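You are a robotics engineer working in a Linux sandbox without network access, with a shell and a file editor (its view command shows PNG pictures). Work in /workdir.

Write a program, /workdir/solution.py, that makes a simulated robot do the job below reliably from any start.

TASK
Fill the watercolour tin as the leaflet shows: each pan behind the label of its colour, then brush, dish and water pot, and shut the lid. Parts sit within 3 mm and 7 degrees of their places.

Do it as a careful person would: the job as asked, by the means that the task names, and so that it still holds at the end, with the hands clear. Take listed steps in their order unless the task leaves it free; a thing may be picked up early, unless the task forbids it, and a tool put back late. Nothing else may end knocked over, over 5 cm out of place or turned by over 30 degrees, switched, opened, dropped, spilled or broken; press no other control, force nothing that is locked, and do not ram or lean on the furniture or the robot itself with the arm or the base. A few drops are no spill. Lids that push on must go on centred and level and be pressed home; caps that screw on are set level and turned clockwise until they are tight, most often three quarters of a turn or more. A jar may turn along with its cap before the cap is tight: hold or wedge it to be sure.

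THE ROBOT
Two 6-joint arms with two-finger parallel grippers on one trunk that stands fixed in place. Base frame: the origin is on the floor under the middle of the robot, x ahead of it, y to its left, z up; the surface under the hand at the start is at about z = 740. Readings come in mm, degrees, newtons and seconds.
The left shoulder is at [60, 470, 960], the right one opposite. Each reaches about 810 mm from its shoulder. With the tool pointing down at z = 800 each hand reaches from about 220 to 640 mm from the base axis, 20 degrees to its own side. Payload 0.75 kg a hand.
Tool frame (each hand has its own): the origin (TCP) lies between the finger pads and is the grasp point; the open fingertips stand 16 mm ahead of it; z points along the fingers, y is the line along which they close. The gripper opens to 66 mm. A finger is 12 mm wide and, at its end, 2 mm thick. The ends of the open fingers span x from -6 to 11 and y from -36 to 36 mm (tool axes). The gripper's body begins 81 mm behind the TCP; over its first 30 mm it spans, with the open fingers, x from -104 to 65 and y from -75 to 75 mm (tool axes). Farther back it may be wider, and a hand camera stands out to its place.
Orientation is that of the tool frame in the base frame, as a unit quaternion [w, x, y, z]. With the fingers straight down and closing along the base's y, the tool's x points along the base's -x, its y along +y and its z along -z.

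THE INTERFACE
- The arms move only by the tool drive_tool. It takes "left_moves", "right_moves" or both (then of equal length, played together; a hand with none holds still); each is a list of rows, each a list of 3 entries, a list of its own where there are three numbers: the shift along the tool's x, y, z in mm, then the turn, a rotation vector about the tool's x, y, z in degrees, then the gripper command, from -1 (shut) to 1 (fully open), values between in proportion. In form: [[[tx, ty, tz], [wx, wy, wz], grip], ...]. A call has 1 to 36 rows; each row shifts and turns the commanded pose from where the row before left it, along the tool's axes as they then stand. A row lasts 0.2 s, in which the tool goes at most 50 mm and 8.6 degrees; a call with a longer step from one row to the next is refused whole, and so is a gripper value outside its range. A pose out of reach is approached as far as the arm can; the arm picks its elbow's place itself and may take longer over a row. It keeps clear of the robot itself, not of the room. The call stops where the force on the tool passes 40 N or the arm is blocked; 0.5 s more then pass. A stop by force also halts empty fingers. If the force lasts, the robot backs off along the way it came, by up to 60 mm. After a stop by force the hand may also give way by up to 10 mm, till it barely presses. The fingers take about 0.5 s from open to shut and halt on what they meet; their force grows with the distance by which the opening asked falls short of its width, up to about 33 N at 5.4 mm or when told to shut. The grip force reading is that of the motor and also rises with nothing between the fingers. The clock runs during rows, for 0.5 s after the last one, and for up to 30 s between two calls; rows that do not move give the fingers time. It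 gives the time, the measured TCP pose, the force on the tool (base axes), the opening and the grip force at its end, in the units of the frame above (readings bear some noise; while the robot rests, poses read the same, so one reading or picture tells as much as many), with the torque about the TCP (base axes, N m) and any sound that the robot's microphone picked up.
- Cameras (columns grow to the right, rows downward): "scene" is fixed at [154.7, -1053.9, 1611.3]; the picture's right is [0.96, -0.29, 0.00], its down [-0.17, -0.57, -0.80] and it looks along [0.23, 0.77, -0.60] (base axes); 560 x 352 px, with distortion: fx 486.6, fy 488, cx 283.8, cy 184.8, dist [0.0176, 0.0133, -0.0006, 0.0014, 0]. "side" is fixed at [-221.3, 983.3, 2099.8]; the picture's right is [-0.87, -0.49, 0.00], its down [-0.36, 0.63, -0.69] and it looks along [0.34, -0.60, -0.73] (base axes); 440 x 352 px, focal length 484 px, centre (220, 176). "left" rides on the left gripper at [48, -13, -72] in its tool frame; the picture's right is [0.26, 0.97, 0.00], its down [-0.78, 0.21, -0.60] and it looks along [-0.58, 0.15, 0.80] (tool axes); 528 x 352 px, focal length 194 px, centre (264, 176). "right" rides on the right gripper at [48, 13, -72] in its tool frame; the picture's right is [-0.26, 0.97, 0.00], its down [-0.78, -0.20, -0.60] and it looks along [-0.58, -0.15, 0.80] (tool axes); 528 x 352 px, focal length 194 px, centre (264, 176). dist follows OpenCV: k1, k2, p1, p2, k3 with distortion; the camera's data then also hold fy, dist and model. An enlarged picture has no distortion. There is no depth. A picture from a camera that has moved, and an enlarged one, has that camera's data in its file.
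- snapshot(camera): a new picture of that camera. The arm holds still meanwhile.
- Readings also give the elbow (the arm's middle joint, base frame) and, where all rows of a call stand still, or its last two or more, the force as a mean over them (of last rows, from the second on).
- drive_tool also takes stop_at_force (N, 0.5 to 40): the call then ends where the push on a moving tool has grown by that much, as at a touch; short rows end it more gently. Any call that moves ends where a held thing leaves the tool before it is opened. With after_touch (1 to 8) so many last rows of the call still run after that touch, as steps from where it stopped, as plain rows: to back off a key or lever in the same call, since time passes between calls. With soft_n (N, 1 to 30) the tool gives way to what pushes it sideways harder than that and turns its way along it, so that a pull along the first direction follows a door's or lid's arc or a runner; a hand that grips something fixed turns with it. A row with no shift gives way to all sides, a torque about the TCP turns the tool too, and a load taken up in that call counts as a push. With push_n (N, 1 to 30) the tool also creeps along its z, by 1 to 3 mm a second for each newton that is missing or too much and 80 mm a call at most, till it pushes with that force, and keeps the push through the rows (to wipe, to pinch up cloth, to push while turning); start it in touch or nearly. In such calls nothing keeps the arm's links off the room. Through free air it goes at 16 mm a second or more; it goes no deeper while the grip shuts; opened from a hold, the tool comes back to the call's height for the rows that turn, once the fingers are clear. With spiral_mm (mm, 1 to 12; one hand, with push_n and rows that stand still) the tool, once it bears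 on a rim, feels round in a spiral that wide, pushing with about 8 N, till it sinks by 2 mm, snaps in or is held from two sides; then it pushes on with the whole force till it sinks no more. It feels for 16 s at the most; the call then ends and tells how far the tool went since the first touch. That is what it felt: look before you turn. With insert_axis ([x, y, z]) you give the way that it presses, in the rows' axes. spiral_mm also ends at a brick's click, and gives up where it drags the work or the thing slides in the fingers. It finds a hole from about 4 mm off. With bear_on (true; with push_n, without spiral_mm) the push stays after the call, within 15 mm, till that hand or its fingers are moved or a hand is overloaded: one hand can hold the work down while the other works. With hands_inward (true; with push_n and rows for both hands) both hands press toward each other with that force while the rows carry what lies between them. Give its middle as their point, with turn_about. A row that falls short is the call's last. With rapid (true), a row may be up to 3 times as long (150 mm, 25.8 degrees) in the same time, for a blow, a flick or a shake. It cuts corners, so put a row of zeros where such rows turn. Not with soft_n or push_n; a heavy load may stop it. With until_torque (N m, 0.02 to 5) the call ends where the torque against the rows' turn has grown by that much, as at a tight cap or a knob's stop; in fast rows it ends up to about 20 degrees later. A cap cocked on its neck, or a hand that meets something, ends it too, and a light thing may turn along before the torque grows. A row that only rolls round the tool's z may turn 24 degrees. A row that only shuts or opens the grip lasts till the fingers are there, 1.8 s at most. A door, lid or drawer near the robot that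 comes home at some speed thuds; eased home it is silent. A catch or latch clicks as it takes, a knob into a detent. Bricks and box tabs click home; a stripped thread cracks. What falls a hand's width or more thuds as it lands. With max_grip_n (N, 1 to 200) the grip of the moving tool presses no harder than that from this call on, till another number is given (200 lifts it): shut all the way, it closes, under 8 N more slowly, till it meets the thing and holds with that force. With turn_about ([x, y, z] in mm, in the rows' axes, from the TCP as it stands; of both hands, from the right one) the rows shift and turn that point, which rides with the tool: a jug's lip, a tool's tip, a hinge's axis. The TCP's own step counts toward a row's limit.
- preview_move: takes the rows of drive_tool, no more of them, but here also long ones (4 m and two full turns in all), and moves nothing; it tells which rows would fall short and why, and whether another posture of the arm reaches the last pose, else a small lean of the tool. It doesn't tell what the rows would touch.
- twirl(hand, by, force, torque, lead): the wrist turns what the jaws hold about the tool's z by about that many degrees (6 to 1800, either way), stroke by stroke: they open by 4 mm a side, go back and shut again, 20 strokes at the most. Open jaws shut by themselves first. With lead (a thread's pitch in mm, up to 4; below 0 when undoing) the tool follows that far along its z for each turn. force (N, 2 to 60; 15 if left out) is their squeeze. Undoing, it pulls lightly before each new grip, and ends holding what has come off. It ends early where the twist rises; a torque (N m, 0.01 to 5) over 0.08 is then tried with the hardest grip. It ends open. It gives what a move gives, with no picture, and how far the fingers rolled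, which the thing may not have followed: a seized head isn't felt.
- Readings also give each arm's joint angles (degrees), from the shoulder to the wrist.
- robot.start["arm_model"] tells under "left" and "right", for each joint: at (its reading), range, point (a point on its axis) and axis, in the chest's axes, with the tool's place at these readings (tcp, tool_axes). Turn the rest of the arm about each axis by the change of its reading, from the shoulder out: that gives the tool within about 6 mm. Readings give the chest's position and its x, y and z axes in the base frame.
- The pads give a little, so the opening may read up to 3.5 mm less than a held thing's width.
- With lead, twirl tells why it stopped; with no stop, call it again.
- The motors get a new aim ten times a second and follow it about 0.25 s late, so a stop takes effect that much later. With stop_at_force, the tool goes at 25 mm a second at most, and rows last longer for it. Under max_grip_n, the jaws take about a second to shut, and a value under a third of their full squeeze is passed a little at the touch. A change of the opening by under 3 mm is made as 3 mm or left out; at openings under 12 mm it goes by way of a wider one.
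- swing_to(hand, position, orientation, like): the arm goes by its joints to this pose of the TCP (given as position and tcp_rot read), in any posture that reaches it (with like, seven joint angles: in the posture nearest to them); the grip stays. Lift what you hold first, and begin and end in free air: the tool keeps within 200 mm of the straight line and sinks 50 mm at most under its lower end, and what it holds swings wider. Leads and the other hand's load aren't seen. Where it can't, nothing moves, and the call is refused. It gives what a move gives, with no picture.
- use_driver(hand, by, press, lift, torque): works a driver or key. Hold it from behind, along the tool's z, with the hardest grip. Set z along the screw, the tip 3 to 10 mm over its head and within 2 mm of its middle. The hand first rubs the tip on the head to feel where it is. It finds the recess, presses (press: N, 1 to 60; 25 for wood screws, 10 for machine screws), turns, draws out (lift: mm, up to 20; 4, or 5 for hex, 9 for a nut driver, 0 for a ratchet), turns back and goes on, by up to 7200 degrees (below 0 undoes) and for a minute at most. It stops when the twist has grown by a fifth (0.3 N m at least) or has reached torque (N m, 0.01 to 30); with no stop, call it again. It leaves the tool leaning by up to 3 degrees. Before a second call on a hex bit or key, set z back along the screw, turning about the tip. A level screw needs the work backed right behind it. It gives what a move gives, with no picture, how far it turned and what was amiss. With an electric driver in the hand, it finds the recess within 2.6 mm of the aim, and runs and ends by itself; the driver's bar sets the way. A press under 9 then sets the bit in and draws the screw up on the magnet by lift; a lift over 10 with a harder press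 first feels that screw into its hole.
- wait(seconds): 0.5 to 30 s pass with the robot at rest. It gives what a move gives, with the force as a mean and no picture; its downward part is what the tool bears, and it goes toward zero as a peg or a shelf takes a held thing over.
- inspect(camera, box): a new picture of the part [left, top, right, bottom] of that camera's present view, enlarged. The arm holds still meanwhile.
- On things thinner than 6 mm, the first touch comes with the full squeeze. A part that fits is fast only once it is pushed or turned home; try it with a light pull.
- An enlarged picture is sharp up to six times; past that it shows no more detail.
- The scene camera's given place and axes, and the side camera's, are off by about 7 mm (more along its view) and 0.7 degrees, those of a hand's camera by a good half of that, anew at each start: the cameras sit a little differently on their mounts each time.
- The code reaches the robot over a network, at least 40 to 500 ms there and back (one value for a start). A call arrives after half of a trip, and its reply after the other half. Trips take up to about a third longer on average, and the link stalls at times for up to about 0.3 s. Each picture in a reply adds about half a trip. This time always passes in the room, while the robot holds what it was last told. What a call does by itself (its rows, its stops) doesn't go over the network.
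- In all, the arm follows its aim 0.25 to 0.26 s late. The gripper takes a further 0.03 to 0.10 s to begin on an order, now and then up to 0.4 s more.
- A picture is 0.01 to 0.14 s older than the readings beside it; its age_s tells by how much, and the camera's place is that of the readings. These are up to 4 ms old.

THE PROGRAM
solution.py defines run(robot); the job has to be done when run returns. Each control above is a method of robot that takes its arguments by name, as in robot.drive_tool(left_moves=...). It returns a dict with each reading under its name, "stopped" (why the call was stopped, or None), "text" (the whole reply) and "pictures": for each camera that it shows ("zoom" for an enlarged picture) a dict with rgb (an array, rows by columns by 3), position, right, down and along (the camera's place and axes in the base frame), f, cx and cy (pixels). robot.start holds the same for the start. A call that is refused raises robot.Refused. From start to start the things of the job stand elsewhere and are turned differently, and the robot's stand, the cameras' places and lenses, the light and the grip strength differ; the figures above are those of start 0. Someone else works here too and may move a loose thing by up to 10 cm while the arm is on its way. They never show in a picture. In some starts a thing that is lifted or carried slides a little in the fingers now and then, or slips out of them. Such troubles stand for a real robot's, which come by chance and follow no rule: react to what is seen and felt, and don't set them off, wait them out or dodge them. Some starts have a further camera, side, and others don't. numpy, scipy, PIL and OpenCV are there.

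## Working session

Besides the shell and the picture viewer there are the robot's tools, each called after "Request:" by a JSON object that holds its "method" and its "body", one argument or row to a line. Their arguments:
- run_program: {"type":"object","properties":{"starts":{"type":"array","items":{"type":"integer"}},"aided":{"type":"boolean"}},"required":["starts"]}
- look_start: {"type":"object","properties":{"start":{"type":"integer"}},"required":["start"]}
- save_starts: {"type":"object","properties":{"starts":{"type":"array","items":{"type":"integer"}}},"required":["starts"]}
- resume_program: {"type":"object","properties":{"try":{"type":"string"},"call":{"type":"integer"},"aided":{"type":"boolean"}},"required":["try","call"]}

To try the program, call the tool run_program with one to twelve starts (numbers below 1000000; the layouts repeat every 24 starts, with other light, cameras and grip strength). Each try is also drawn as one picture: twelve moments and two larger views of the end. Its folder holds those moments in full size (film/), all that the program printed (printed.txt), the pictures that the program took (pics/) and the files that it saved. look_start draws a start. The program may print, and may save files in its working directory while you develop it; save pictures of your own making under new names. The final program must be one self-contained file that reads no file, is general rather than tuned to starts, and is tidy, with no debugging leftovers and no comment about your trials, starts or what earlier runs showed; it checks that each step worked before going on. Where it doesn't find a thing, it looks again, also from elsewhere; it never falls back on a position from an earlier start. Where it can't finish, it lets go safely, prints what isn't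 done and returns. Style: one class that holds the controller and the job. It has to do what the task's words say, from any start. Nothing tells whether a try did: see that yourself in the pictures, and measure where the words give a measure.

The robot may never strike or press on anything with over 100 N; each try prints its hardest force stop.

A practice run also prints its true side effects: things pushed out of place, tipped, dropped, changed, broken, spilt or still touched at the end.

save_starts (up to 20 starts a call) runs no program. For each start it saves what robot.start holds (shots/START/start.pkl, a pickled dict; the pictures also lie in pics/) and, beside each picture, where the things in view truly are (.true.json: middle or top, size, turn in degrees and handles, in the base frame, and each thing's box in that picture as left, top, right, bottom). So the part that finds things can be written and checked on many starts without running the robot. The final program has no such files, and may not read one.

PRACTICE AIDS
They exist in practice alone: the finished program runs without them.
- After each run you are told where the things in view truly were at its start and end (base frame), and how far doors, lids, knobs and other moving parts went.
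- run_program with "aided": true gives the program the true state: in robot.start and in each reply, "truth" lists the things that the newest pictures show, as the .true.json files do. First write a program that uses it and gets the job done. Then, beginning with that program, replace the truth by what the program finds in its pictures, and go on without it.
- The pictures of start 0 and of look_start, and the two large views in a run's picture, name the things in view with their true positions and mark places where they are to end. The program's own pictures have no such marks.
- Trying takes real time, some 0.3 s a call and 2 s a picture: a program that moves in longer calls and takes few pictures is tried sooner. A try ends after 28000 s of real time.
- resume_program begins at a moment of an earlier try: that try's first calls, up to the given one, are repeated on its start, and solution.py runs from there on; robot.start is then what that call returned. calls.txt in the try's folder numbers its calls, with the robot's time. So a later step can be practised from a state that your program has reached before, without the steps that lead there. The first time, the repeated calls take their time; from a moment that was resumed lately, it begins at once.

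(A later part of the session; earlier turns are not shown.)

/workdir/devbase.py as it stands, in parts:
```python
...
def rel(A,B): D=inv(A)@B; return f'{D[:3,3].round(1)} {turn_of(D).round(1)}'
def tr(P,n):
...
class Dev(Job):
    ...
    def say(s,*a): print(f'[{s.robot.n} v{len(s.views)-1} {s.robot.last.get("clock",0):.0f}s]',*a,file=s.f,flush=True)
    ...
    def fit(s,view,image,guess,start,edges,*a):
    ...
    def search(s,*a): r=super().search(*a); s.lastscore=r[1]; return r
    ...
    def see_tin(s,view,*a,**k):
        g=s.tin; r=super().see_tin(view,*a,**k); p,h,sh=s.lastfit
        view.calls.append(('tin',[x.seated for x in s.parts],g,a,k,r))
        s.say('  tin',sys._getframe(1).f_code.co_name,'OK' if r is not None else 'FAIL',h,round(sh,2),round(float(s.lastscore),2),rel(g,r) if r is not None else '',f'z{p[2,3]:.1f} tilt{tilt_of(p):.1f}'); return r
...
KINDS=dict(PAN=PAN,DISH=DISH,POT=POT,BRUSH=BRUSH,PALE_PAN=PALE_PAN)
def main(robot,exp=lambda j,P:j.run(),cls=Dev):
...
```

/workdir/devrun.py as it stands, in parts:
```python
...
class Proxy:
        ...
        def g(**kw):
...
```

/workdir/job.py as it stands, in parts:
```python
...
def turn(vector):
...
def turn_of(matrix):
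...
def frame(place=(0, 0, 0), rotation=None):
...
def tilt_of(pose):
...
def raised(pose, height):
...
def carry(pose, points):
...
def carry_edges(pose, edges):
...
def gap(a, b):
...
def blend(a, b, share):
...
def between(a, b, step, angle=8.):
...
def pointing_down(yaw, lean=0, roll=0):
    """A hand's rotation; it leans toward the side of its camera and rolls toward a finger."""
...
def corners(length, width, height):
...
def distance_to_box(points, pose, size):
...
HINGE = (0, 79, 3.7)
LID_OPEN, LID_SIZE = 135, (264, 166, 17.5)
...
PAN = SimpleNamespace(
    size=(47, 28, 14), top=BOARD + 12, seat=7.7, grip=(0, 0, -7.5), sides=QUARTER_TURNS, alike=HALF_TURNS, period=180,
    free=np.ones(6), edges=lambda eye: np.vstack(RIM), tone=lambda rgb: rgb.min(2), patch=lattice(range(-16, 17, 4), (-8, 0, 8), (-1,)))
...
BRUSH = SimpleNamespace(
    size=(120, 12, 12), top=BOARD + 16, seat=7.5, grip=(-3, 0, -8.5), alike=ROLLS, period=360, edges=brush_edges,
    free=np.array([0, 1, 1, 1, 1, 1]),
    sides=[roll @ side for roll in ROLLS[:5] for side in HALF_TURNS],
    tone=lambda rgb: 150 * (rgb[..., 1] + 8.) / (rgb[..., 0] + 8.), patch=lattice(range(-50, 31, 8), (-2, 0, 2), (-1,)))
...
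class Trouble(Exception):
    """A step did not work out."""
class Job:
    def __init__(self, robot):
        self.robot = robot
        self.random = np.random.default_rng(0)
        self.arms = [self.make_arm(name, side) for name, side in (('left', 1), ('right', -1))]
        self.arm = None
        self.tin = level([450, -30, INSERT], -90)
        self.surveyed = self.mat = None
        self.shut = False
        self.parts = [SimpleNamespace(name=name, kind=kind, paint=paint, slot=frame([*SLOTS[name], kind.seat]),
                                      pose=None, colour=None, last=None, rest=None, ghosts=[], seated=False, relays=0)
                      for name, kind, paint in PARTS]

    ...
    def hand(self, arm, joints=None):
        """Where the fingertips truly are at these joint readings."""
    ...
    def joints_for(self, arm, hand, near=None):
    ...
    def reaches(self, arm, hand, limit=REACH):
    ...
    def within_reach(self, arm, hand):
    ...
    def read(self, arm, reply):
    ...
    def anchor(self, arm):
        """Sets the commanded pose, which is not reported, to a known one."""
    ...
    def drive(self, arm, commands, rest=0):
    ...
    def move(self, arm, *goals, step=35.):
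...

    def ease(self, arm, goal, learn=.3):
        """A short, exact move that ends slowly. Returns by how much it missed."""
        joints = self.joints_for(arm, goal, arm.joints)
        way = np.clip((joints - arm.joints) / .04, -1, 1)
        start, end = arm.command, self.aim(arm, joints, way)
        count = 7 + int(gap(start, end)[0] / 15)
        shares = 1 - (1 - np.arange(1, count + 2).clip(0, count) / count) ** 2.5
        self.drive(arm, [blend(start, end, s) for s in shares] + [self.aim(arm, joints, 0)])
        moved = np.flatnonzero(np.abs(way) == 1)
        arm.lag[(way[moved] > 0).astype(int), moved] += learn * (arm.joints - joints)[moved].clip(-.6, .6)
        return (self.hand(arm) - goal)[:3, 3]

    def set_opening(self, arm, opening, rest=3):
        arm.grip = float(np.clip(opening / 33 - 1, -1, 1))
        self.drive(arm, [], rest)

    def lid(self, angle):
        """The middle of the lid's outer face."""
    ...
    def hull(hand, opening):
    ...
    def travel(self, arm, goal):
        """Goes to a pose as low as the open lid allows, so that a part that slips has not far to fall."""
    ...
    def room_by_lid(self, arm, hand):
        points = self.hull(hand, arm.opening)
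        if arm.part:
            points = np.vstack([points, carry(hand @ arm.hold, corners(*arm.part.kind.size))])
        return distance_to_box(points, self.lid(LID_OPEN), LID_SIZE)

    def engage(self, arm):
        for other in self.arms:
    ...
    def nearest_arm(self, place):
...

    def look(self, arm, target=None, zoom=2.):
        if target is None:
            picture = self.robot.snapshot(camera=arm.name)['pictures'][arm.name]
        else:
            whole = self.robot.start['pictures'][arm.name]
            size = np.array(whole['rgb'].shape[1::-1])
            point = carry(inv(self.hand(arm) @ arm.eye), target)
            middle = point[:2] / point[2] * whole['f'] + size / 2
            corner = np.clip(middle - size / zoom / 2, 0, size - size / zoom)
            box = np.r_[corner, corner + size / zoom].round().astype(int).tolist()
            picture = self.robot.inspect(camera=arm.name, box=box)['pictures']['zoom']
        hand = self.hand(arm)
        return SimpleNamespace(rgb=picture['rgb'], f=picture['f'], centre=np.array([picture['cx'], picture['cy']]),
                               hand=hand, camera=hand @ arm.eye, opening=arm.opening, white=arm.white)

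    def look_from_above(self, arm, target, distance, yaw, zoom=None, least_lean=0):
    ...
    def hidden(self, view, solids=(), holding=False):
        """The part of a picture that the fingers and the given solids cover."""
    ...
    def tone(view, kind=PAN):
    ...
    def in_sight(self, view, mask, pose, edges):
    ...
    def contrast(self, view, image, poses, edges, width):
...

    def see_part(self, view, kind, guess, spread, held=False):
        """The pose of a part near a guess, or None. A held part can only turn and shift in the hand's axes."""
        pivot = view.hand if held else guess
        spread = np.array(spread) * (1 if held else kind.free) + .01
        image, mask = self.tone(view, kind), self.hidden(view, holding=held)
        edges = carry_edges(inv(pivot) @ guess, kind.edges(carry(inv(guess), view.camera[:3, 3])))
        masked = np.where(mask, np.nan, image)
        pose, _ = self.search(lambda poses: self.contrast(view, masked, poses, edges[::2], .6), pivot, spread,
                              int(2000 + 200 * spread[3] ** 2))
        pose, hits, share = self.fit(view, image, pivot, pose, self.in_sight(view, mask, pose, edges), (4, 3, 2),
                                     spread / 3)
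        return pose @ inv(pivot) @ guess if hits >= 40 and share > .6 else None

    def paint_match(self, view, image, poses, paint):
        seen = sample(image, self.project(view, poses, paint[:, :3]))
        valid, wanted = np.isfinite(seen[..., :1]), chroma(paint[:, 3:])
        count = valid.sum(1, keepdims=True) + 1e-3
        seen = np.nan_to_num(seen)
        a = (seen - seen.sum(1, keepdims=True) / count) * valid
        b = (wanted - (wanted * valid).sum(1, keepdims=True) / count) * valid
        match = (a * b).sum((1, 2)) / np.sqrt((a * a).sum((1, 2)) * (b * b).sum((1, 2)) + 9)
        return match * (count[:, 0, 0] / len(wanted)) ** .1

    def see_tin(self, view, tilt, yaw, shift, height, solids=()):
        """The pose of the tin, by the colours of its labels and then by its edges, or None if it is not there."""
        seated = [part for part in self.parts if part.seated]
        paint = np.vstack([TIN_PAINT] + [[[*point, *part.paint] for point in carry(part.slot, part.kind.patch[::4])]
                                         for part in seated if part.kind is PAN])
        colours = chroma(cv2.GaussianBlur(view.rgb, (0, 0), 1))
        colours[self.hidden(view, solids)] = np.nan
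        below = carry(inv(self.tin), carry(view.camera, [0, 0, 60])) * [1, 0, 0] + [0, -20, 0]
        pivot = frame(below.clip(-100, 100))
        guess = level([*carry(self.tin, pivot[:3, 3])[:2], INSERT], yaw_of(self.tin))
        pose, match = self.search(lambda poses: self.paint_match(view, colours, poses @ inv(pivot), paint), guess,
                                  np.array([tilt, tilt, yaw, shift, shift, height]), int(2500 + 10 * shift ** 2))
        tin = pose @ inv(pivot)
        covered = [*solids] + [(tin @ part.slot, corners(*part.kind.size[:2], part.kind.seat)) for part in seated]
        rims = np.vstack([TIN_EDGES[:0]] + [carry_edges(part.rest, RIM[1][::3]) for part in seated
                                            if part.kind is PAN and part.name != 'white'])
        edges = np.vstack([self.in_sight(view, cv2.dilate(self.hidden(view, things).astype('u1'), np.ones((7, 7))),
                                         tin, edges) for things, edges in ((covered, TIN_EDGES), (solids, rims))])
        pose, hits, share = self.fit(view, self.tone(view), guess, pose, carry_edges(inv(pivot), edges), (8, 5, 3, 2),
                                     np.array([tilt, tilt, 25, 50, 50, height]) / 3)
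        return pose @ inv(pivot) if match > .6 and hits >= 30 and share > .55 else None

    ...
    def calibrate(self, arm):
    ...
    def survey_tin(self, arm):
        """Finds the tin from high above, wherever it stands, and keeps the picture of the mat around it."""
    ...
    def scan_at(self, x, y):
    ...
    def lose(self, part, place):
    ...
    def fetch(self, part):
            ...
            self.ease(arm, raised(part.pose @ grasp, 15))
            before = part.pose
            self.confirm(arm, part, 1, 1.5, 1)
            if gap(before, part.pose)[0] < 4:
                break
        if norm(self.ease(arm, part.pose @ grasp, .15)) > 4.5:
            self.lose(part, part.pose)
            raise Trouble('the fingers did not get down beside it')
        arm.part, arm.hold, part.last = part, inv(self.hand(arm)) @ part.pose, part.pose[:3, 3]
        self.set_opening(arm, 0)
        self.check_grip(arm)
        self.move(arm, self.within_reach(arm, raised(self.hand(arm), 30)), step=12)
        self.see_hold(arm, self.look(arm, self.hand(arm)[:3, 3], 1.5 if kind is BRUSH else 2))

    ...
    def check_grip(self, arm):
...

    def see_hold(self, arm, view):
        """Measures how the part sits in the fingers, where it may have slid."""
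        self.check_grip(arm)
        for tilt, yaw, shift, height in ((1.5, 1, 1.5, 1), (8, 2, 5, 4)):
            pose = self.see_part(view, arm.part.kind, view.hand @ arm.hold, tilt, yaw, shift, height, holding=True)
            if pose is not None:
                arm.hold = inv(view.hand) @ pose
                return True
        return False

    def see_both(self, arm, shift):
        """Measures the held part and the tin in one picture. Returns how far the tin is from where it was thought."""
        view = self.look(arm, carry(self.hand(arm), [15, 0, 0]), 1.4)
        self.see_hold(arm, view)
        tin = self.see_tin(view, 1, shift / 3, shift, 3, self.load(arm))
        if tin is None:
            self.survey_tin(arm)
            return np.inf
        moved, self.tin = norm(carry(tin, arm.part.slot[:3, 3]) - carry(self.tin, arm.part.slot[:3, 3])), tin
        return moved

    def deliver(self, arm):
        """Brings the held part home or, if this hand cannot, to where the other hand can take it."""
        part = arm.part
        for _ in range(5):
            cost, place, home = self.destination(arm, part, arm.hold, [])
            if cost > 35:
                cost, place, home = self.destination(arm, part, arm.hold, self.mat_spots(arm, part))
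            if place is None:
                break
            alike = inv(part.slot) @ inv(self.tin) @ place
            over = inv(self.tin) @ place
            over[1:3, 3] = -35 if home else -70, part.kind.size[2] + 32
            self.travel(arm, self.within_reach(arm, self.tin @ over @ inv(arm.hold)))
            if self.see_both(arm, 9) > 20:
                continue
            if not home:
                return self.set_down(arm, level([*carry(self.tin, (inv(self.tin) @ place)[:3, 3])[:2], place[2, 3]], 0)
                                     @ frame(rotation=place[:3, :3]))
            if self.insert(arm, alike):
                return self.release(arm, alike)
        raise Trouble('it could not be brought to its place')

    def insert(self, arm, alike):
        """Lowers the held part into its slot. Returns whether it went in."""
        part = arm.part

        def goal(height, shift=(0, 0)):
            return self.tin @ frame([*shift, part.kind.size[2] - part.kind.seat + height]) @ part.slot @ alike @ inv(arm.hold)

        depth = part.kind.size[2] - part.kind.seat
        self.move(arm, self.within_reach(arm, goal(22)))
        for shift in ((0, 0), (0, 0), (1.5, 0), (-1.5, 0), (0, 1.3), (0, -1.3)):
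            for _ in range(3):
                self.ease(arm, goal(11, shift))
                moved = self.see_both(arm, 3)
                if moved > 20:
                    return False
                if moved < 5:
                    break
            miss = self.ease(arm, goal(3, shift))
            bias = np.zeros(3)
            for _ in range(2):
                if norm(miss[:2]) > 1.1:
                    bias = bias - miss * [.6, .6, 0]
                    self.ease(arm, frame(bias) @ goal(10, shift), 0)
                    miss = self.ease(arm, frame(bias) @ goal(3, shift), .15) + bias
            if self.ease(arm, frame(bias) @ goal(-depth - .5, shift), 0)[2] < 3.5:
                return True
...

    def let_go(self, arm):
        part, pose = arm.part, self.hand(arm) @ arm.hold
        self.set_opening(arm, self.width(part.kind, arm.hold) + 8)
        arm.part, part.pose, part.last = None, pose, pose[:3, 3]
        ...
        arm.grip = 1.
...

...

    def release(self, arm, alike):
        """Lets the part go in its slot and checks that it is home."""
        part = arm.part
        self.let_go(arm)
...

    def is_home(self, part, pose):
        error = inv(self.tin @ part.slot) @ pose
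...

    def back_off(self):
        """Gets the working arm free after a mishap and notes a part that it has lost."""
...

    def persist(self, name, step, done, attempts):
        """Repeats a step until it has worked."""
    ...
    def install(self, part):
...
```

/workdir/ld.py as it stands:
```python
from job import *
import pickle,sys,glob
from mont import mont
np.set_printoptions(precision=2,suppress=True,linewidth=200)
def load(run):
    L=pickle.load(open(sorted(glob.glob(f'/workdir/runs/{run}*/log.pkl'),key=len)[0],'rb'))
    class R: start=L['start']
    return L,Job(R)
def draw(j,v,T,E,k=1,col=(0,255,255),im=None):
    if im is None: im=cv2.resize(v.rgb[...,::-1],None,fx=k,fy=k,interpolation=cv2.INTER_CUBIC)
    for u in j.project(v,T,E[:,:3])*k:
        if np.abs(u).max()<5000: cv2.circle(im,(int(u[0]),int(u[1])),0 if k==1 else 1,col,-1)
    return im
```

```bash
cd /workdir; cat > holdan.py <<'EOF'
from ld import *
from devbase import rel
L,j=load('019'); V=L['views']; ref=None
def snap(hold,kind):
    d=hold[:3,1]*np.sign(hold[1,1]); ax=np.cross(d,[0,1,0]); c=carry(hold,[0,0,-kind.size[2]/2])
    h=frame(c*[1,0,1],turn(np.degrees(ax)))@frame(-c)@hold; return h
for i,v in enumerate(V[:128]):
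    c=[c for c in v.calls if c[0]=='part' and c[4].get('holding')]
    if not c: continue
    kind=dict(PAN=PAN,BRUSH=BRUSH)[c[0][1]]
    if 'fetch' in v.tag:
        ref=snap(inv(v.hand)@c[0][2],kind); print(v.tag,'ref',ref[:3,3]); hold=ref
    image,mask=j.tone(v,kind),j.hidden(v,holding=True); masked=np.where(mask,np.nan,image)
    E=carry_edges(hold,kind.edges(carry(inv(v.hand@hold),v.camera[:3,3]))); C=E[64:] if kind is PAN else E
    p0,h0,s0=j.fit(v,image,v.hand,v.hand,j.in_sight(v,mask,v.hand,E),(2,),np.array([.1,.2,.1,.1,.1,.1]))
    sp=np.array([.5,7,.5,3,.3,3])
    p,_=j.search(lambda P:j.contrast(v,masked,P,C,.6),v.hand,sp,5000)
    p,h,s=j.fit(v,image,v.hand,p,j.in_sight(v,mask,p,E),(4,3,2),sp/3)
    ch=s>max(s0+.12,.75)
    if ch: hold=inv(v.hand)@p@hold
    print('  ',i,f'{s0:.2f} {s:.2f}',rel(v.hand,p),'CHANGED total '+rel(np.eye(4),hold@inv(ref)) if ch else '')
EOF
python holdan.py
```

```text
blue fetch ref [-0.5   0.   -5.76]
   18 0.80 0.97 [ 0.2  0.1 -0.5] [ 0.  -0.2 -0.1] CHANGED total [ 0.2  0.1 -0.5] [ 0.  -0.2 -0.1]
   19 0.69 0.62 [-0.5  0.   0.5] [ 0.  -1.1 -0. ] 
   20 0.71 0.77 [-0.3  0.   0.1] [ 0.  -1.2 -0. ] 
teal fetch ref [-1.62 -0.   -6.03]
   24 0.87 0.58 [-0.3  0.1  2.2] [0.  1.3 0. ] 
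   25 0.75 0.77 [ 0.   0.1 -0.1] [0. 0. 0.] 
   26 0.73 0.61 [-0.3  0.1  0.5] [ 0.  -0.3  0. ] 
   27 0.78 0.80 [ 0.1  0.1 -0.2] [0. 0. 0.] 
   28 0.79 0.83 [ 0.1  0.1 -0.1] [0. 0. 0.] 
   29 0.76 0.82 [ 0.1  0.1 -0.2] [0. 0. 0.] 
green fetch ref [ 0.42  0.   -8.55]
   33 0.92 0.95 [ 0.  -0.1  0.3] [-0.  -0.2 -0. ] 
   34 0.85 0.88 [ 0.2 -0.1  0.3] [-0.  -0.3 -0.1] 
   35 0.95 0.96 [ 0.1 -0.1  0.4] [-0.  -0.2 -0. ] 
   36 0.98 0.98 [ 0.  -0.1  0.5] [-0.  -0.2 -0. ] 
yellow fetch ref [ 0.49  0.   -8.84]
   54 0.85 0.72 [-0.   0.1  2.2] [0.1 1.3 0. ] 
   55 0.78 0.84 [1.1 0.1 0.7] [0.  3.7 0.1] 
   56 0.81 0.84 [-0.1  0.1 -0.1] [ 0.  -1.4  0.1] 
orange fetch ref [-0.5   0.   -3.73]
   60 0.89 0.75 [-0.9  0.   1.6] [ 0.  -1.8  0. ] 
   61 0.75 0.76 [ 0.1  0.1 -0.4] [ 0.  -0.2 -0. ] 
   62 0.83 0.84 [-0.   0.1 -0.2] [ 0.  -0.4 -0. ] 
   63 0.84 0.89 [-0.   0.1 -0.3] [ 0.   0.7 -0. ] 
   64 0.94 0.98 [ 0.1  0.1 -0.3] [ 0.   0.9 -0. ] 
   65 0.85 0.89 [ 0.   0.1 -0.5] [ 0.  -0.2  0. ] 
   66 0.47 0.92 [-0.   0.1 -0.7] [ 0.  -2.7 -0. ] CHANGED total [-0.   0.1 -0.7] [ 0.  -2.7 -0. ]
   67 0.46 0.85 [ 0.   0.1 -0.3] [0.  6.8 0. ] CHANGED total [-0.1  0.2 -1. ] [ 0.   4.2 -0. ]
   68 0.73 0.80 [ 0.1 -0.  -0.3] [-0.  -1.1 -0. ] 
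   69 0.76 0.88 [ 0.1 -0.  -0.3] [-0.  -1.3 -0. ] 
   70 0.89 0.93 [ 0.   0.  -0.4] [-0.   0.3 -0. ] 
   71 0.98 0.98 [ 0.1 -0.  -0.6] [-0.   0.2 -0. ] 
   72 0.54 0.92 [-0. -0. -1.] [-0.  -2.3 -0.1] CHANGED total [-0.1  0.1 -1.9] [-0.   1.8 -0.1]
   73 0.47 0.90 [ 0.1  0.  -0.4] [-0.   4.3 -0. ] CHANGED total [-0.1  0.2 -2.3] [-0.1  6.2 -0.1]
   74 0.51 0.98 [ 0.1 -0.  -0.4] [-0.   4.9  0.1] CHANGED total [-0.2  0.2 -2.7] [-0.1 11.  -0. ]
   75 0.69 0.94 [ 0.  -0.  -0.3] [-0.1 -1.4 -0. ] CHANGED total [-0.1  0.1 -3. ] [-0.1  9.6 -0.1]
   76 1.00 0.99 [ 0.2 -0.  -0.1] [-0.1  0.3 -0. ] 
   77 0.80 0.99 [ 0.1 -0.  -0.1] [-0.1  1.2 -0. ] CHANGED total [-0.   0.1 -3.1] [-0.2 10.8 -0.1]
   78 0.38 0.87 [-0.3 -0.  -0.2] [-0. -3. -0.] CHANGED total [-0.1  0.1 -3.4] [-0.2  7.8 -0.1]
   79 0.92 0.94 [ 0.  -0.  -0.1] [-0.  -0.1 -0. ] 
   80 0.96 0.96 [0.  0.  0.1] [-0.   0.1  0. ] 
   81 0.93 0.94 [ 0.  0. -0.] [-0.  0. -0.] 
   82 0.78 0.79 [-0.  0.  0.] [-0.  -0.1 -0. ] 
   83 0.89 0.90 [-0.  0.  0.] [-0.  -0.2  0. ] 
red fetch ref [-2.3   0.   -5.43]
   87 0.54 0.93 [ 0.9  0.1 -0.1] [0.  0.2 0.1] CHANGED total [ 0.9  0.1 -0.1] [0.  0.2 0.1]
   88 0.84 0.86 [-0.2  0.   0.2] [ 0.  -0.2  0. ] 
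   89 0.98 0.98 [-0.2  0.   0.3] [ 0.  -0.2  0. ] 
pink fetch ref [-3.03  0.   -2.37]
   94 0.85 0.96 [ 0.4  0.1 -0.5] [0.  0.3 0. ] 
   95 0.99 1.00 [ 0.1  0.1 -0.4] [ 0. -0.  0.] 
   96 0.99 0.99 [-0.1  0.1 -0.2] [ 0.  -0.1  0. ] 
pink fetch ref [ 1.42 -0.   -5.9 ]
   100 0.86 0.93 [ 0.2 -0.1 -0.1] [-0.   0.4  0. ] 
   101 0.87 0.93 [ 0.4 -0.  -0.2] [-0.  -0.1 -0. ] 
   102 0.88 0.97 [ 0.3 -0.1 -0.2] [-0.   0.1 -0. ] 
   103 0.90 0.98 [ 0.3 -0.1 -0.2] [-0.  0. -0.] 
purple fetch ref [ 0.74 -0.   -6.22]
   107 0.82 0.95 [ 0.  -0.1 -0.3] [-0.  -0.5 -0. ] CHANGED total [ 0.  -0.1 -0.3] [-0.  -0.5 -0. ]
   108 0.95 0.95 [ 0.1 -0.   0.1] [-0.   0.3 -0. ] 
   109 0.98 0.98 [0.1 0.  0.1] [-0.   0.1 -0. ] 
   110 0.95 0.95 [ 0.1  0.  -0. ] [-0.   0.1 -0. ] 
   111 0.96 0.96 [ 0.1  0.  -0. ] [-0.   0.1  0. ] 
brush fetch ref [ 0.75  0.   -7.43]
   115 0.51 0.72 [-0.3  0.1  0.7] [ 0.  -0.9  0.1] 
   116 0.85 0.93 [ 0.1  0.1 -0.8] [0.  0.8 0.1] 
   117 0.74 0.80 [-0.2  0.   0.9] [ 0.  -0.6  0.1] 
   119 0.82 0.79 [-0.1  0.1  0.7] [ 0.  -0.3  0.1] 
   120 0.76 0.79 [-0.4  0.   0.5] [ 0.  -1.4  0.1] 
   122 0.78 0.88 [ 0.2  0.1 -0.7] [0.  0.9 0. ] 
   123 0.73 0.80 [-0.   0.   0.7] [0.  0.  0.1] 
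   125 0.83 0.93 [ 0.2  0.  -0.9] [0.  1.1 0.1] 
   126 0.74 0.83 [-0.2  0.   0.7] [ 0.  -0.4  0.1] 
```

```bash
cd /workdir; cat runs/017_start9/solution.py | cut -c1-260; tail -30 runs/017_start9/printed.txt | cut -c1-200; cat reach.py | head -40
```

```text
import sys; sys.path.insert(0,'/workdir')
from devbase import *
def run(robot): main(robot,exp)
def exp(j,P):
    for a in j.arms: j.anchor(a)
    j.park(j.arms[0]); a=j.arms[1]; calib(j,a); j.filled=[]
    P.snapshot(camera='scene')
    pickplace(j,P,a,'brush',BRUSH,SLOTS['brush'],22,off=(1,0),deep=9,enter=6)
    P.snapshot(camera='scene')
    pickplace(j,P,a,'dish',DISH,SLOTS['dish'],5)
    P.snapshot(camera='scene')
    pickplace(j,P,a,'pot',POT,SLOTS['pot'],0)
    j.move(a,raised(j.hand(a),100)); j.park(a); a=j.arms[0]; calib(j,a)
    def fork(th,x=-112,r=105,dy=0,lean=48):
        t=np.radians(th); return a.tin@frame([x,79-r*np.cos(t)+dy,3.7+r*np.sin(t)],pointing_down(8,lean,max(0,70-th)))
    def top(th,out,r=135):
        t=np.radians(th); return a.tin@frame([-10,79-r*np.cos(t)+out*np.sin(t),3.7+r*np.sin(t)+out*np.cos(t)],pointing_down(20,25))
    def lid():
        t=P.truth['lid']; print(t['now'],P.truth['tin']['centre'],P.last['left_contact_force'],(inv(a.tin)@j.hand(a))[:3,3],P.last['text'][-200:].replace('\n','|') if 'click' in P.last['text'] or 'thud' in P.last['text'] else '')
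    j.move(a,raised(j.hand(a),60),raised(fork(135,-150,dy=15),40),fork(135,-140,dy=15))
    j.move(a,fork(135,dy=15),step=10); P.snapshot(camera='scene'); lid()
    j.move(a,*[fork(t) for t in range(130,39,-5)]); lid()
    j.move(a,fork(40,dy=8),fork(40,-160,dy=8),step=8); P.snapshot(camera='scene'); lid()
    j.move(a,raised(j.hand(a),70),top(48,60)); j.tag='half'; j.look(a); j.set_opening(a,0)
    j.move(a,top(48,25),*[top(t,14) for t in range(45,9,-5)],step=10); j.look(a); P.snapshot(camera='scene'); lid()
    for t in (5,2,0):
        j.ease(a,top(t,14),0); P.snapshot(camera='scene'); lid()
    for n in (5,12,20):
        j.drive(a,[],6,push_n=n); print(P.last['text'][:300]); P.snapshot(camera='scene'); lid()
    a.command=a.tool; j.anchor(a); j.move(a,raised(j.hand(a),40)); j.set_opening(a,66); P.snapshot(camera='scene'); lid()
    for yaw,d in ((-90,250),(-45,300),(0,300)):
        j.move(a,j.viewpoint(a,carry(a.tin,[0,0,15]),d,yaw)); j.tag='shut'; j.look(a,carry(a.tin,[0,0,15]),1.5)
left_position: [347.5, -9.0, 799.5]
left_tcp_rot: [0.105, 0.505, 0.839, -0.172]
left_contact_force: [-6.1, 8.7, 6.8]
left_mean force: [-5.19, 7.65, 3.45]
left_ft_torque: [0.15, 0.11, -0.07]
left_opening: 0.0
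left_grasp_force: 20.6
left_joint angles: [54.4, 40.9, 0.0, 82.4, 21.1, 39.3, -
6.0 [397.0, -21.0, 747.0] [-6.1, 8.7, 6.8] [ -6.51 -55.53  35.06] 
clock: 185.7
left_position: [350.0, -16.1, 794.7]
left_tcp_rot: [0.112, 0.503, 0.839, -0.175]
left_contact_force: [-5.5, 10.2, 11.7]
left_mean force: [-5.83, 10.3, 10.13]
left_ft_torque: [0.19, 0.12, -0.09]
left_opening: 0.0
left_grasp_force: 20.4
left_joint angles: [54.6, 42.3, 0.0, 80.9, 21.4, 38.
4.1 [398.0, -22.0, 747.0] [-5.5, 10.2, 11.7] [  0.96 -53.72  30.36] 
clock: 188.3
left_position: [353.2, -24.7, 792.7]
left_tcp_rot: [0.12, 0.502, 0.837, -0.18]
left_contact_force: [-6.3, 12.3, 18.8]
left_mean force: [-6.13, 12.24, 16.39]
left_ft_torque: [0.18, 0.12, -0.02]
left_opening: 0.0
left_grasp_force: 20.4
left_joint angles: [54.8, 43.6, 0.0, 79.3, 21.7, 37.7
3.3 [399.0, -25.0, 747.0] [-6.3, 12.3, 18.8] [ 10.05 -51.35  28.5 ] 
7.3 [399.0, -24.0, 747.0] [-2.4, 3.4, -1.1] [  7.37 -52.44  66.97] 
from lib import *
import json,glob
NAMES='blue teal green brown white yellow orange red pink purple'.split()
SH={'left':np.array([60,470,960.]),'right':np.array([60,-470,960.])}
def dist(h,p,yaw,t):
    R=down(yaw,t); return np.linalg.norm(np.array(p)-R[:,2]*214-SH[h])
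LIM=588
for s in range(20):
    T={}
    for f in glob.glob(f'shots/{s}/pics/*.true.json'):
        for t in json.load(open(f))['things']: T[t['name']]=t
    tin=T['watercolour tin']; Tt=T_(rv([0,0,tin['yaw']]),tin['centre']); o=[]
    items=[(n,T[n+' refill pan'],[(i%5-2)*50.5,(-1.8,-46.4)[i//5],12]) for i,n in enumerate(NAMES)]+[('brush',dict(T['travel brush'],yaw=T['travel brush']['yaw']-90),[-59.6,51.4,8]),('dish',T['small blue dish'],[41.8,51.4,12]),('pot',T['little water pot'],[98.4,51.4,14])]
    for n,t,w in items:
        W=(Tt@np.r_[w,1])[:3]; best={}
        for h in SH:
            ys=[tin['yaw']+k for k in((0,180) if n not in('dish','pot') else (0,90,180,270))]
            ok=lambda tl,P,Y:min(dist(h,P,y,-tl) for y in Y)<LIM
            pk=[t['yaw']+k for k in((0,180) if n not in('dish','pot') else (0,90,180,270))]
            pl=[tl for tl in range(0,50,5) if ok(tl,W,ys)]; d=[tl for tl in pl if ok(tl,t['centre'],pk)]
            best[h]=(min(d,default=99),min(pl,default=99))
        d=min(best.items(),key=lambda b:b[1][0]); r=min(best.items(),key=lambda b:b[1][1])
        o.append(f"{n[:3]}:{d[0][0]}{d[1][0]}" if d[1][0]<=35 else f"{n[:3]}:*{r[0][0].upper()}{r[1][1]}")
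    print(s,' '.join(o))
```

View /workdir/runs/017_start9/film.png

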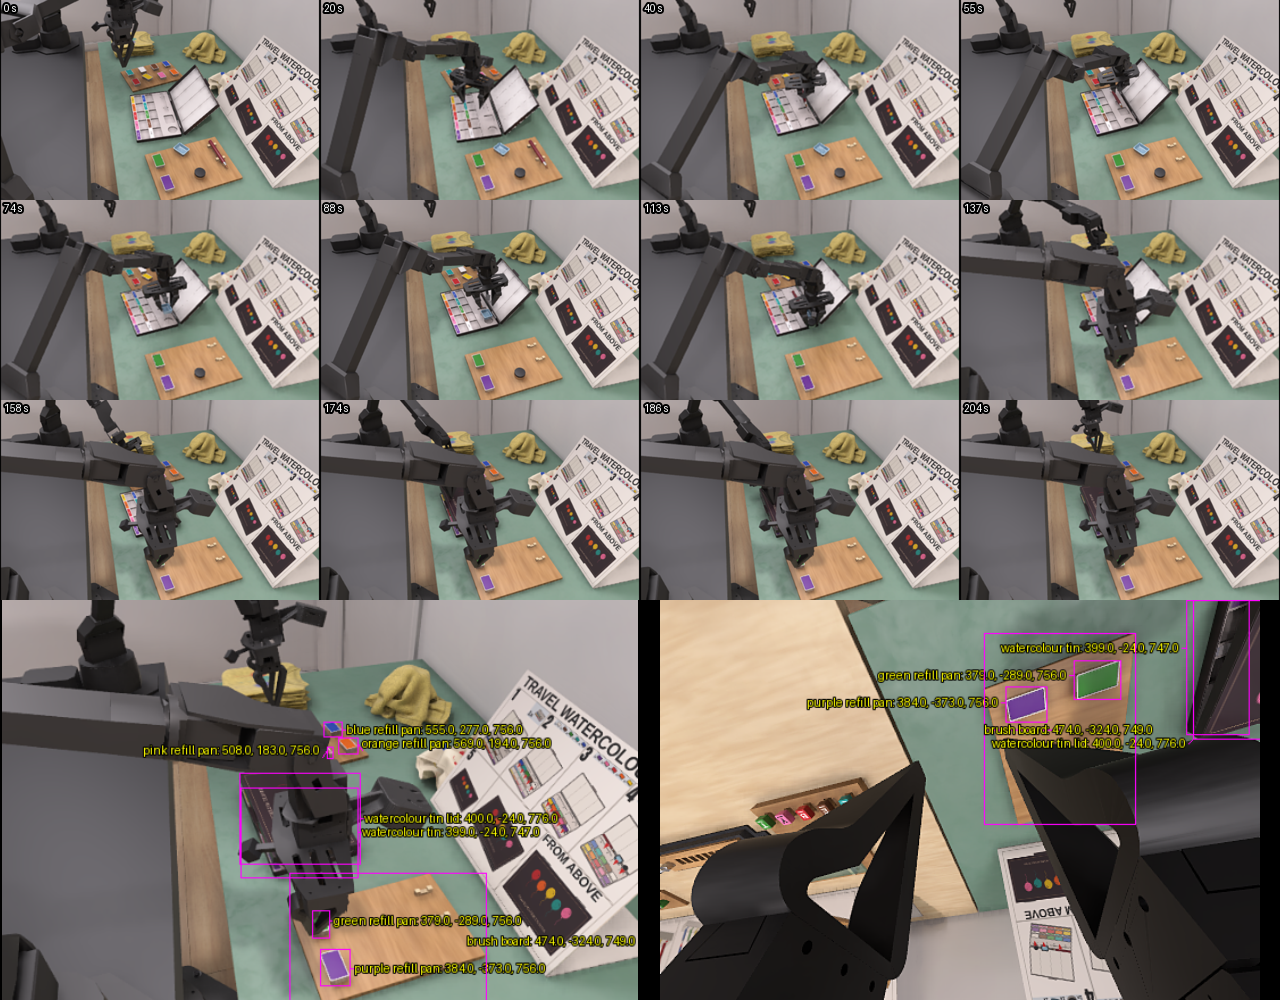

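```bash
cd /workdir; cat > ed.py <<'EOF'
class Ed:
    def __init__(s,p='/workdir/job.py'): s.p=p; s.s=open(p).read()
    def rep(s,a,b):
        assert s.s.count(a)==1,(s.s.count(a),a); s.s=s.s.replace(a,b)
    def block(s,a,b,new):
        assert s.s.count(a)==1,(s.s.count(a),a); i=s.s.index(a); k=s.s.index(b,i+1); s.s=s.s[:i]+new+s.s[k:]
    def save(s): compile(s.s,s.p,'exec'); open(s.p,'w').write(s.s)
EOF
python - <<'EOF'
from ed import Ed
e=Ed()
e.block("    def ease(self","    def set_opening",'''    def ease(self, arm, goal, learn=.3, brief=False):
        """A short, exact move that ends slowly, or a brief one that keeps up its push. Returns its miss."""
        joints = self.joints_for(arm, goal, arm.joints)
        way = np.clip((joints - arm.joints) / .04, -1, 1)
        start, end = arm.command, self.aim(arm, joints, way)
        count = 7 + int(gap(start, end)[0] / 15)
        shares = 1 - (1 - np.arange(1, count + 2).clip(0, count) / count) ** 2.5
        self.drive(arm, between(start, end, 6) if brief else
                   [blend(start, end, share) for share in shares] + [self.aim(arm, joints, 0)])
        moved = np.flatnonzero(np.abs(way) == 1)
        arm.lag[(way[moved] > 0).astype(int), moved] += learn * (arm.joints - joints)[moved].clip(-.6, .6)
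        return (self.hand(arm) - goal)[:3, 3]

    def lower(self, arm, goal, clear):
        """Steers the hand down onto a pose till it meets something; above clear it cannot. Returns the height left."""
        aim = height = (self.hand(arm) - goal)[2, 3]
        while aim > -3.5 and height - aim < 4:
            aim = max(min(aim, height) - 2.5, -3.5)
            height = aim + self.ease(arm, raised(goal, aim), .35 * (aim > clear), brief=True)[2]
        self.drive(arm, [self.aim(arm, arm.joints, 0)])
        return height

''')
e.block("    def see_part(self","    def paint_match",'''    def match(self, view, kind, guess, spread, pivot=None, guide=slice(None)):
        """The pose of a part near a guess and the share of its edges that fit. A held part turns about the pivot."""
        image, mask = self.tone(view, kind), self.hidden(view, holding=pivot is not None)
        spread = np.array(spread) * (kind.free if pivot is None else 1) + .01
        pivot = guess if pivot is None else pivot
        edges = carry_edges(inv(pivot) @ guess, kind.edges(carry(inv(guess), view.camera[:3, 3])))
        masked = np.where(mask, np.nan, image)
        pose, _ = self.search(lambda poses: self.contrast(view, masked, poses, edges[guide], .6), pivot, spread,
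                              int(2000 + 200 * spread[3] ** 2))
        pose, hits, share = self.fit(view, image, pivot, pose, self.in_sight(view, mask, pose, edges), (4, 3, 2),
                                     spread / 3)
        return pose @ inv(pivot) @ guess, share * (hits >= 40)

    def see_part(self, view, kind, guess, tilt, yaw, shift, height):
        """The pose of a part near a guess, with the given uncertainties, or None if it is not there."""
        pose, share = self.match(view, kind, guess, [tilt, tilt, yaw, shift, shift, height])
        return pose if share > .62 else None

''')
e.rep("""        arm.part, arm.hold, part.last = part, inv(self.hand(arm)) @ part.pose, part.pose[:3, 3]
""","""        error = inv(self.hand(arm)) @ part.pose @ grasp
        arm.hold = frame(error[:3, 3] * [1, 0, 1], turn(turn_of(error) * [0, 1, 0])) @ inv(grasp)
        arm.part, part.last = part, part.pose[:3, 3]
""")
e.block("    def see_hold(self","    def see_both",'''    def see_hold(self, arm, view):
        """Follows the held part if it has clearly slid or turned between the fingers."""
        self.check_grip(arm)
        kind, guess = arm.part.kind, view.hand @ arm.hold
        _, kept = self.match(view, kind, guess, [.1, .3, .1, .2, .1, .2], view.hand)
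        if kept < .8:
            pose, share = max((self.match(view, kind, guess, [.5, 8, .5, 4, .3, 4], view.hand, guide)
                               for guide in (slice(None), slice(-64, None))), key=lambda match: match[1])
            if share > max(kept + .15, .75):
                arm.hold = inv(view.hand) @ pose

''')
e.rep("tin = self.see_tin(view, 1, shift / 3, shift, 3, self.load(arm))","tin = self.see_tin(view, .6, shift / 3, shift, 1.2, self.load(arm))")
e.block("            if self.insert(arm, alike):","    def let_go",'''            if self.insert(arm, alike):
                self.let_go(arm)
                return self.verify(part, arm)
        raise Trouble('it could not be brought to its place')

    def insert(self, arm, alike):
        """Lowers the held part into its slot. Returns False if the tin has gone."""
        part = arm.part
        depth = part.kind.size[2] - part.kind.seat

        def goal(height, shift=(0, 0)):
            return self.tin @ frame([*shift, height]) @ part.slot @ alike @ inv(arm.hold)

        self.move(arm, self.within_reach(arm, goal(depth + 22)))
        for shift in ((0, 0), (0, 0), (1.3, 0), (-1.3, 0), (0, 1.2), (0, -1.2)):
            for _ in range(3):
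                self.ease(arm, goal(depth + 11, shift))
                moved = self.see_both(arm, 3)
                if moved > 20:
                    return False
                if moved < 3:
                    break
            stop = max(-self.hull(inv(self.tin) @ goal(0), arm.opening)[:, 2].min(), 0)
            if self.lower(arm, goal(0, shift), depth + 1) < min(stop + 2.5, depth - 1.3):
                return True
            self.move(arm, self.within_reach(arm, goal(depth + 20)), step=8)
        raise Trouble('it does not go into its slot')

''')
e.block("    def release(self","    def back_off",'''    def verify(self, part, arm=None):
        """Looks whether a part is home; at first from where the arm stands, if one is given."""
        part.seated, size = False, (*part.kind.size[:2], part.kind.seat + 2)
        for yaw in (90, 60, 120):
            place = carry(self.tin, part.slot[:3, 3])
            if arm:
                view = self.look(arm, place, 1.5)
            else:
                arm = self.nearest_arm(place)
                view = self.look_from_above(arm, place, 165, -yaw * arm.side, 1.5)
            tin = self.see_tin(view, .6, 1.5, 4, 1.2, [(self.tin @ part.slot, corners(*size))]) if view else None
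            if tin is None:
                self.survey_tin(arm)
            else:
                self.tin, part.pose = tin, self.see_part(view, part.kind, tin @ part.slot, 4, 2, 2, 2.5)
                if part.pose is not None:
                    part.rest = inv(tin) @ part.pose
                    part.seated = self.is_home(part)
                    if part.seated or yaw != 90:
                        return
            arm = None
        self.lose(part, self.tin @ part.slot)
        raise Trouble('it is not to be seen in its slot')

    @staticmethod
    def is_home(part):
        error = inv(part.slot) @ part.rest
        return norm(error[:2, 3]) < 2.8 and error[2, 3] < 2.2 and tilt_of(error) < (1.8 if part.kind is BRUSH else 4.5)

    # The lid

    def fork(self, arm, angle, radius, lean, x=112, behind=0):
        """A hand that comes in from its own side and has the lid's edge between its open fingers."""
        place = np.add(HINGE, [-x * arm.side, behind, 0]) + turn([-angle, 0, 0]) @ [0, -radius, 0]
        return self.tin @ frame(place, pointing_down(90 - 82 * arm.side, lean, arm.side * max(70 - angle, 0)))

    def raise_lid(self):
        """Swings the lid over its hinge, to where it can be pushed down from above."""
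        self.survey_tin(self.arm)
        for (radius, lean), arm in product(((105, 48), (105, 60), (80, 48), (80, 60), (80, 72)), self.arms):
            if all(self.reaches(arm, self.fork(arm, angle, radius, lean, behind=15)) for angle in (135, 90, 40)):
                break
        else:
            raise Trouble('no hand reaches it')
        self.engage(arm)
        arm.grip = 1.
        self.travel(arm, self.within_reach(arm, self.fork(arm, LID_OPEN, radius, lean, 175, 15)))
        tin = self.see_tin(self.look(arm), .6, 3, 9, 1.2)
        if tin is None or gap(tin, self.tin)[0] > 15:
            raise Trouble('the tin has moved')
        self.tin = tin
        self.move(arm, self.fork(arm, LID_OPEN, radius, lean, behind=15), step=10)
        self.move(arm, *[self.fork(arm, angle, radius, lean) for angle in range(130, 39, -5)])
        self.move(arm, self.fork(arm, 40, radius, lean, behind=8), self.fork(arm, 40, radius, lean, 160, 8), step=8)
        self.lid_angle = 56
        self.move(arm, self.within_reach(arm, raised(self.hand(arm), 70)))

    def on_lid(self, arm, angle, above, lean):
        """A hand with its shut fingertips over the lid's outer face, near the catch."""
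        place = carry(inv(self.tin) @ self.lid(angle), [-10 * arm.side, -52, above])
        return self.tin @ frame(place, pointing_down(90 - 70 * arm.side, lean))

    def press_lid(self):
        arm = self.nearest_arm(carry(self.tin, [0, -56, 0]))
        lean = next(lean for lean in range(10, 61, 5) if lean == 60 or all(
            self.reaches(arm, self.on_lid(arm, angle, 10, lean)) for angle in (self.lid_angle, 0)))
        self.engage(arm)
        arm.grip = -1.
        self.travel(arm, self.within_reach(arm, self.on_lid(arm, self.lid_angle, 40, lean)))
        self.move(arm, *[self.on_lid(arm, angle, 0, lean) for angle in np.arange(self.lid_angle + 4, 4, -4)], step=10)
        for depth in range(-6, 16, 3):
            self.ease(arm, self.on_lid(arm, 0, -depth, lean), 0, brief=True)
        self.lid_angle = 0
        self.move(arm, self.within_reach(arm, raised(self.hand(arm), 40)), step=10)

    # Recovering

''')
e.rep("        self.shut = False\n","        self.lid_angle, self.shut = LID_OPEN, False\n")
e.rep("return distance_to_box(points, self.lid(LID_OPEN), LID_SIZE)\n\n    def engage","return distance_to_box(points, self.lid(self.lid_angle), LID_SIZE)\n\n    def engage")
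e.save()
e=Ed('/workdir/devbase.py')
e.block("    def see_part(s","    def see_tin",'''    def match(s,view,kind,guess,spread,pivot=None,*a):
        r=super().match(view,kind,guess,spread,pivot,*a); p,h,sh=s.lastfit
        view.calls.append(('part',[n for n,x in KINDS.items() if x is kind][0],guess,spread,pivot,r))
        s.say('  part',sys._getframe(2).f_code.co_name,h,round(sh,2),round(float(s.lastscore),2),rel(guess,r[0]),f'z{r[0][2,3]:.1f}'); return r
    def lower(s,arm,g,c):
        s.steps=[]; h=super().lower(arm,g,c); s.say('  lower',round(h,1),' '.join(s.steps)); s.steps=None; return h
''')
e.block("    def ease(s","    def look",'''    steps=None
    def ease(s,arm,g,*a,**k):
        q=arm.joints.copy(); e=super().ease(arm,g,*a,**k); s.moves.append((arm.name,q,arm.joints.copy(),g,e,arm.lag.copy(),sys._getframe(1).f_code.co_name))
        f=s.robot.last[arm.name+'_contact_force']; t=s.robot.last['text']; snd=' '.join(l for l in t.split('\\n') if 'click' in l or 'thud' in l or 'sound' in l)
        if s.steps is not None: s.steps.append(f'({e[0]:.1f} {e[1]:.1f} {e[2]:.1f}|{f[2]:.0f}{snd})')
        else: s.say('  ease',sys._getframe(1).f_code.co_name,f'z{g[2,3]:.1f}',e.round(1),f,snd)
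        return e
''')
e.block("    def is_home(s","    def back_off",'''    def is_home(s,part):
        r=Job.is_home(part); s.say(' HOME' if r else ' NOT HOME',part.name,rel(part.slot,part.rest),tr(s.robot,part.name)); return r
''')
e.rep("view.calls.append(('tin',[x.seated for x in s.parts],g,a,k,r))","view.calls.append(('tin',[(x.seated,x.rest) for x in s.parts],g,a,k,r))")
e.save()
EOF
cat > solution.py <<'EOF'
import sys; sys.path.insert(0,'/workdir')
from devbase import *
def exp(j,P):
    for arm in j.arms: j.anchor(arm)
    for arm in j.arms[::-1]:
        j.calibrate(arm)
        for x in (390, 530): j.scan_at(x, j.tin[1, 3] + 305 * arm.side)
    for part in j.parts:
        if not j.persist(part.name, lambda: j.install(part), lambda: part.seated, 3): return
    j.tag='check'
    for part in j.parts: j.verify(part)
    j.tag='lid'
    j.raise_lid()
    for yaw in (-90,-45): j.look_from_above(j.arm,j.lid(56)[:3,3],260,yaw*j.arm.side,1.3); j.say(P.truth['lid'],P.truth['tin'])
    j.press_lid()
    for yaw,d in ((-90,250),(-45,300),(0,300)): j.look_from_above(j.arm,j.lid(0)[:3,3],d,yaw*j.arm.side,1.5); j.say(P.truth['lid'],P.truth['tin'])
def run(robot): main(robot,exp)
EOF
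```

```text
(no output)
```

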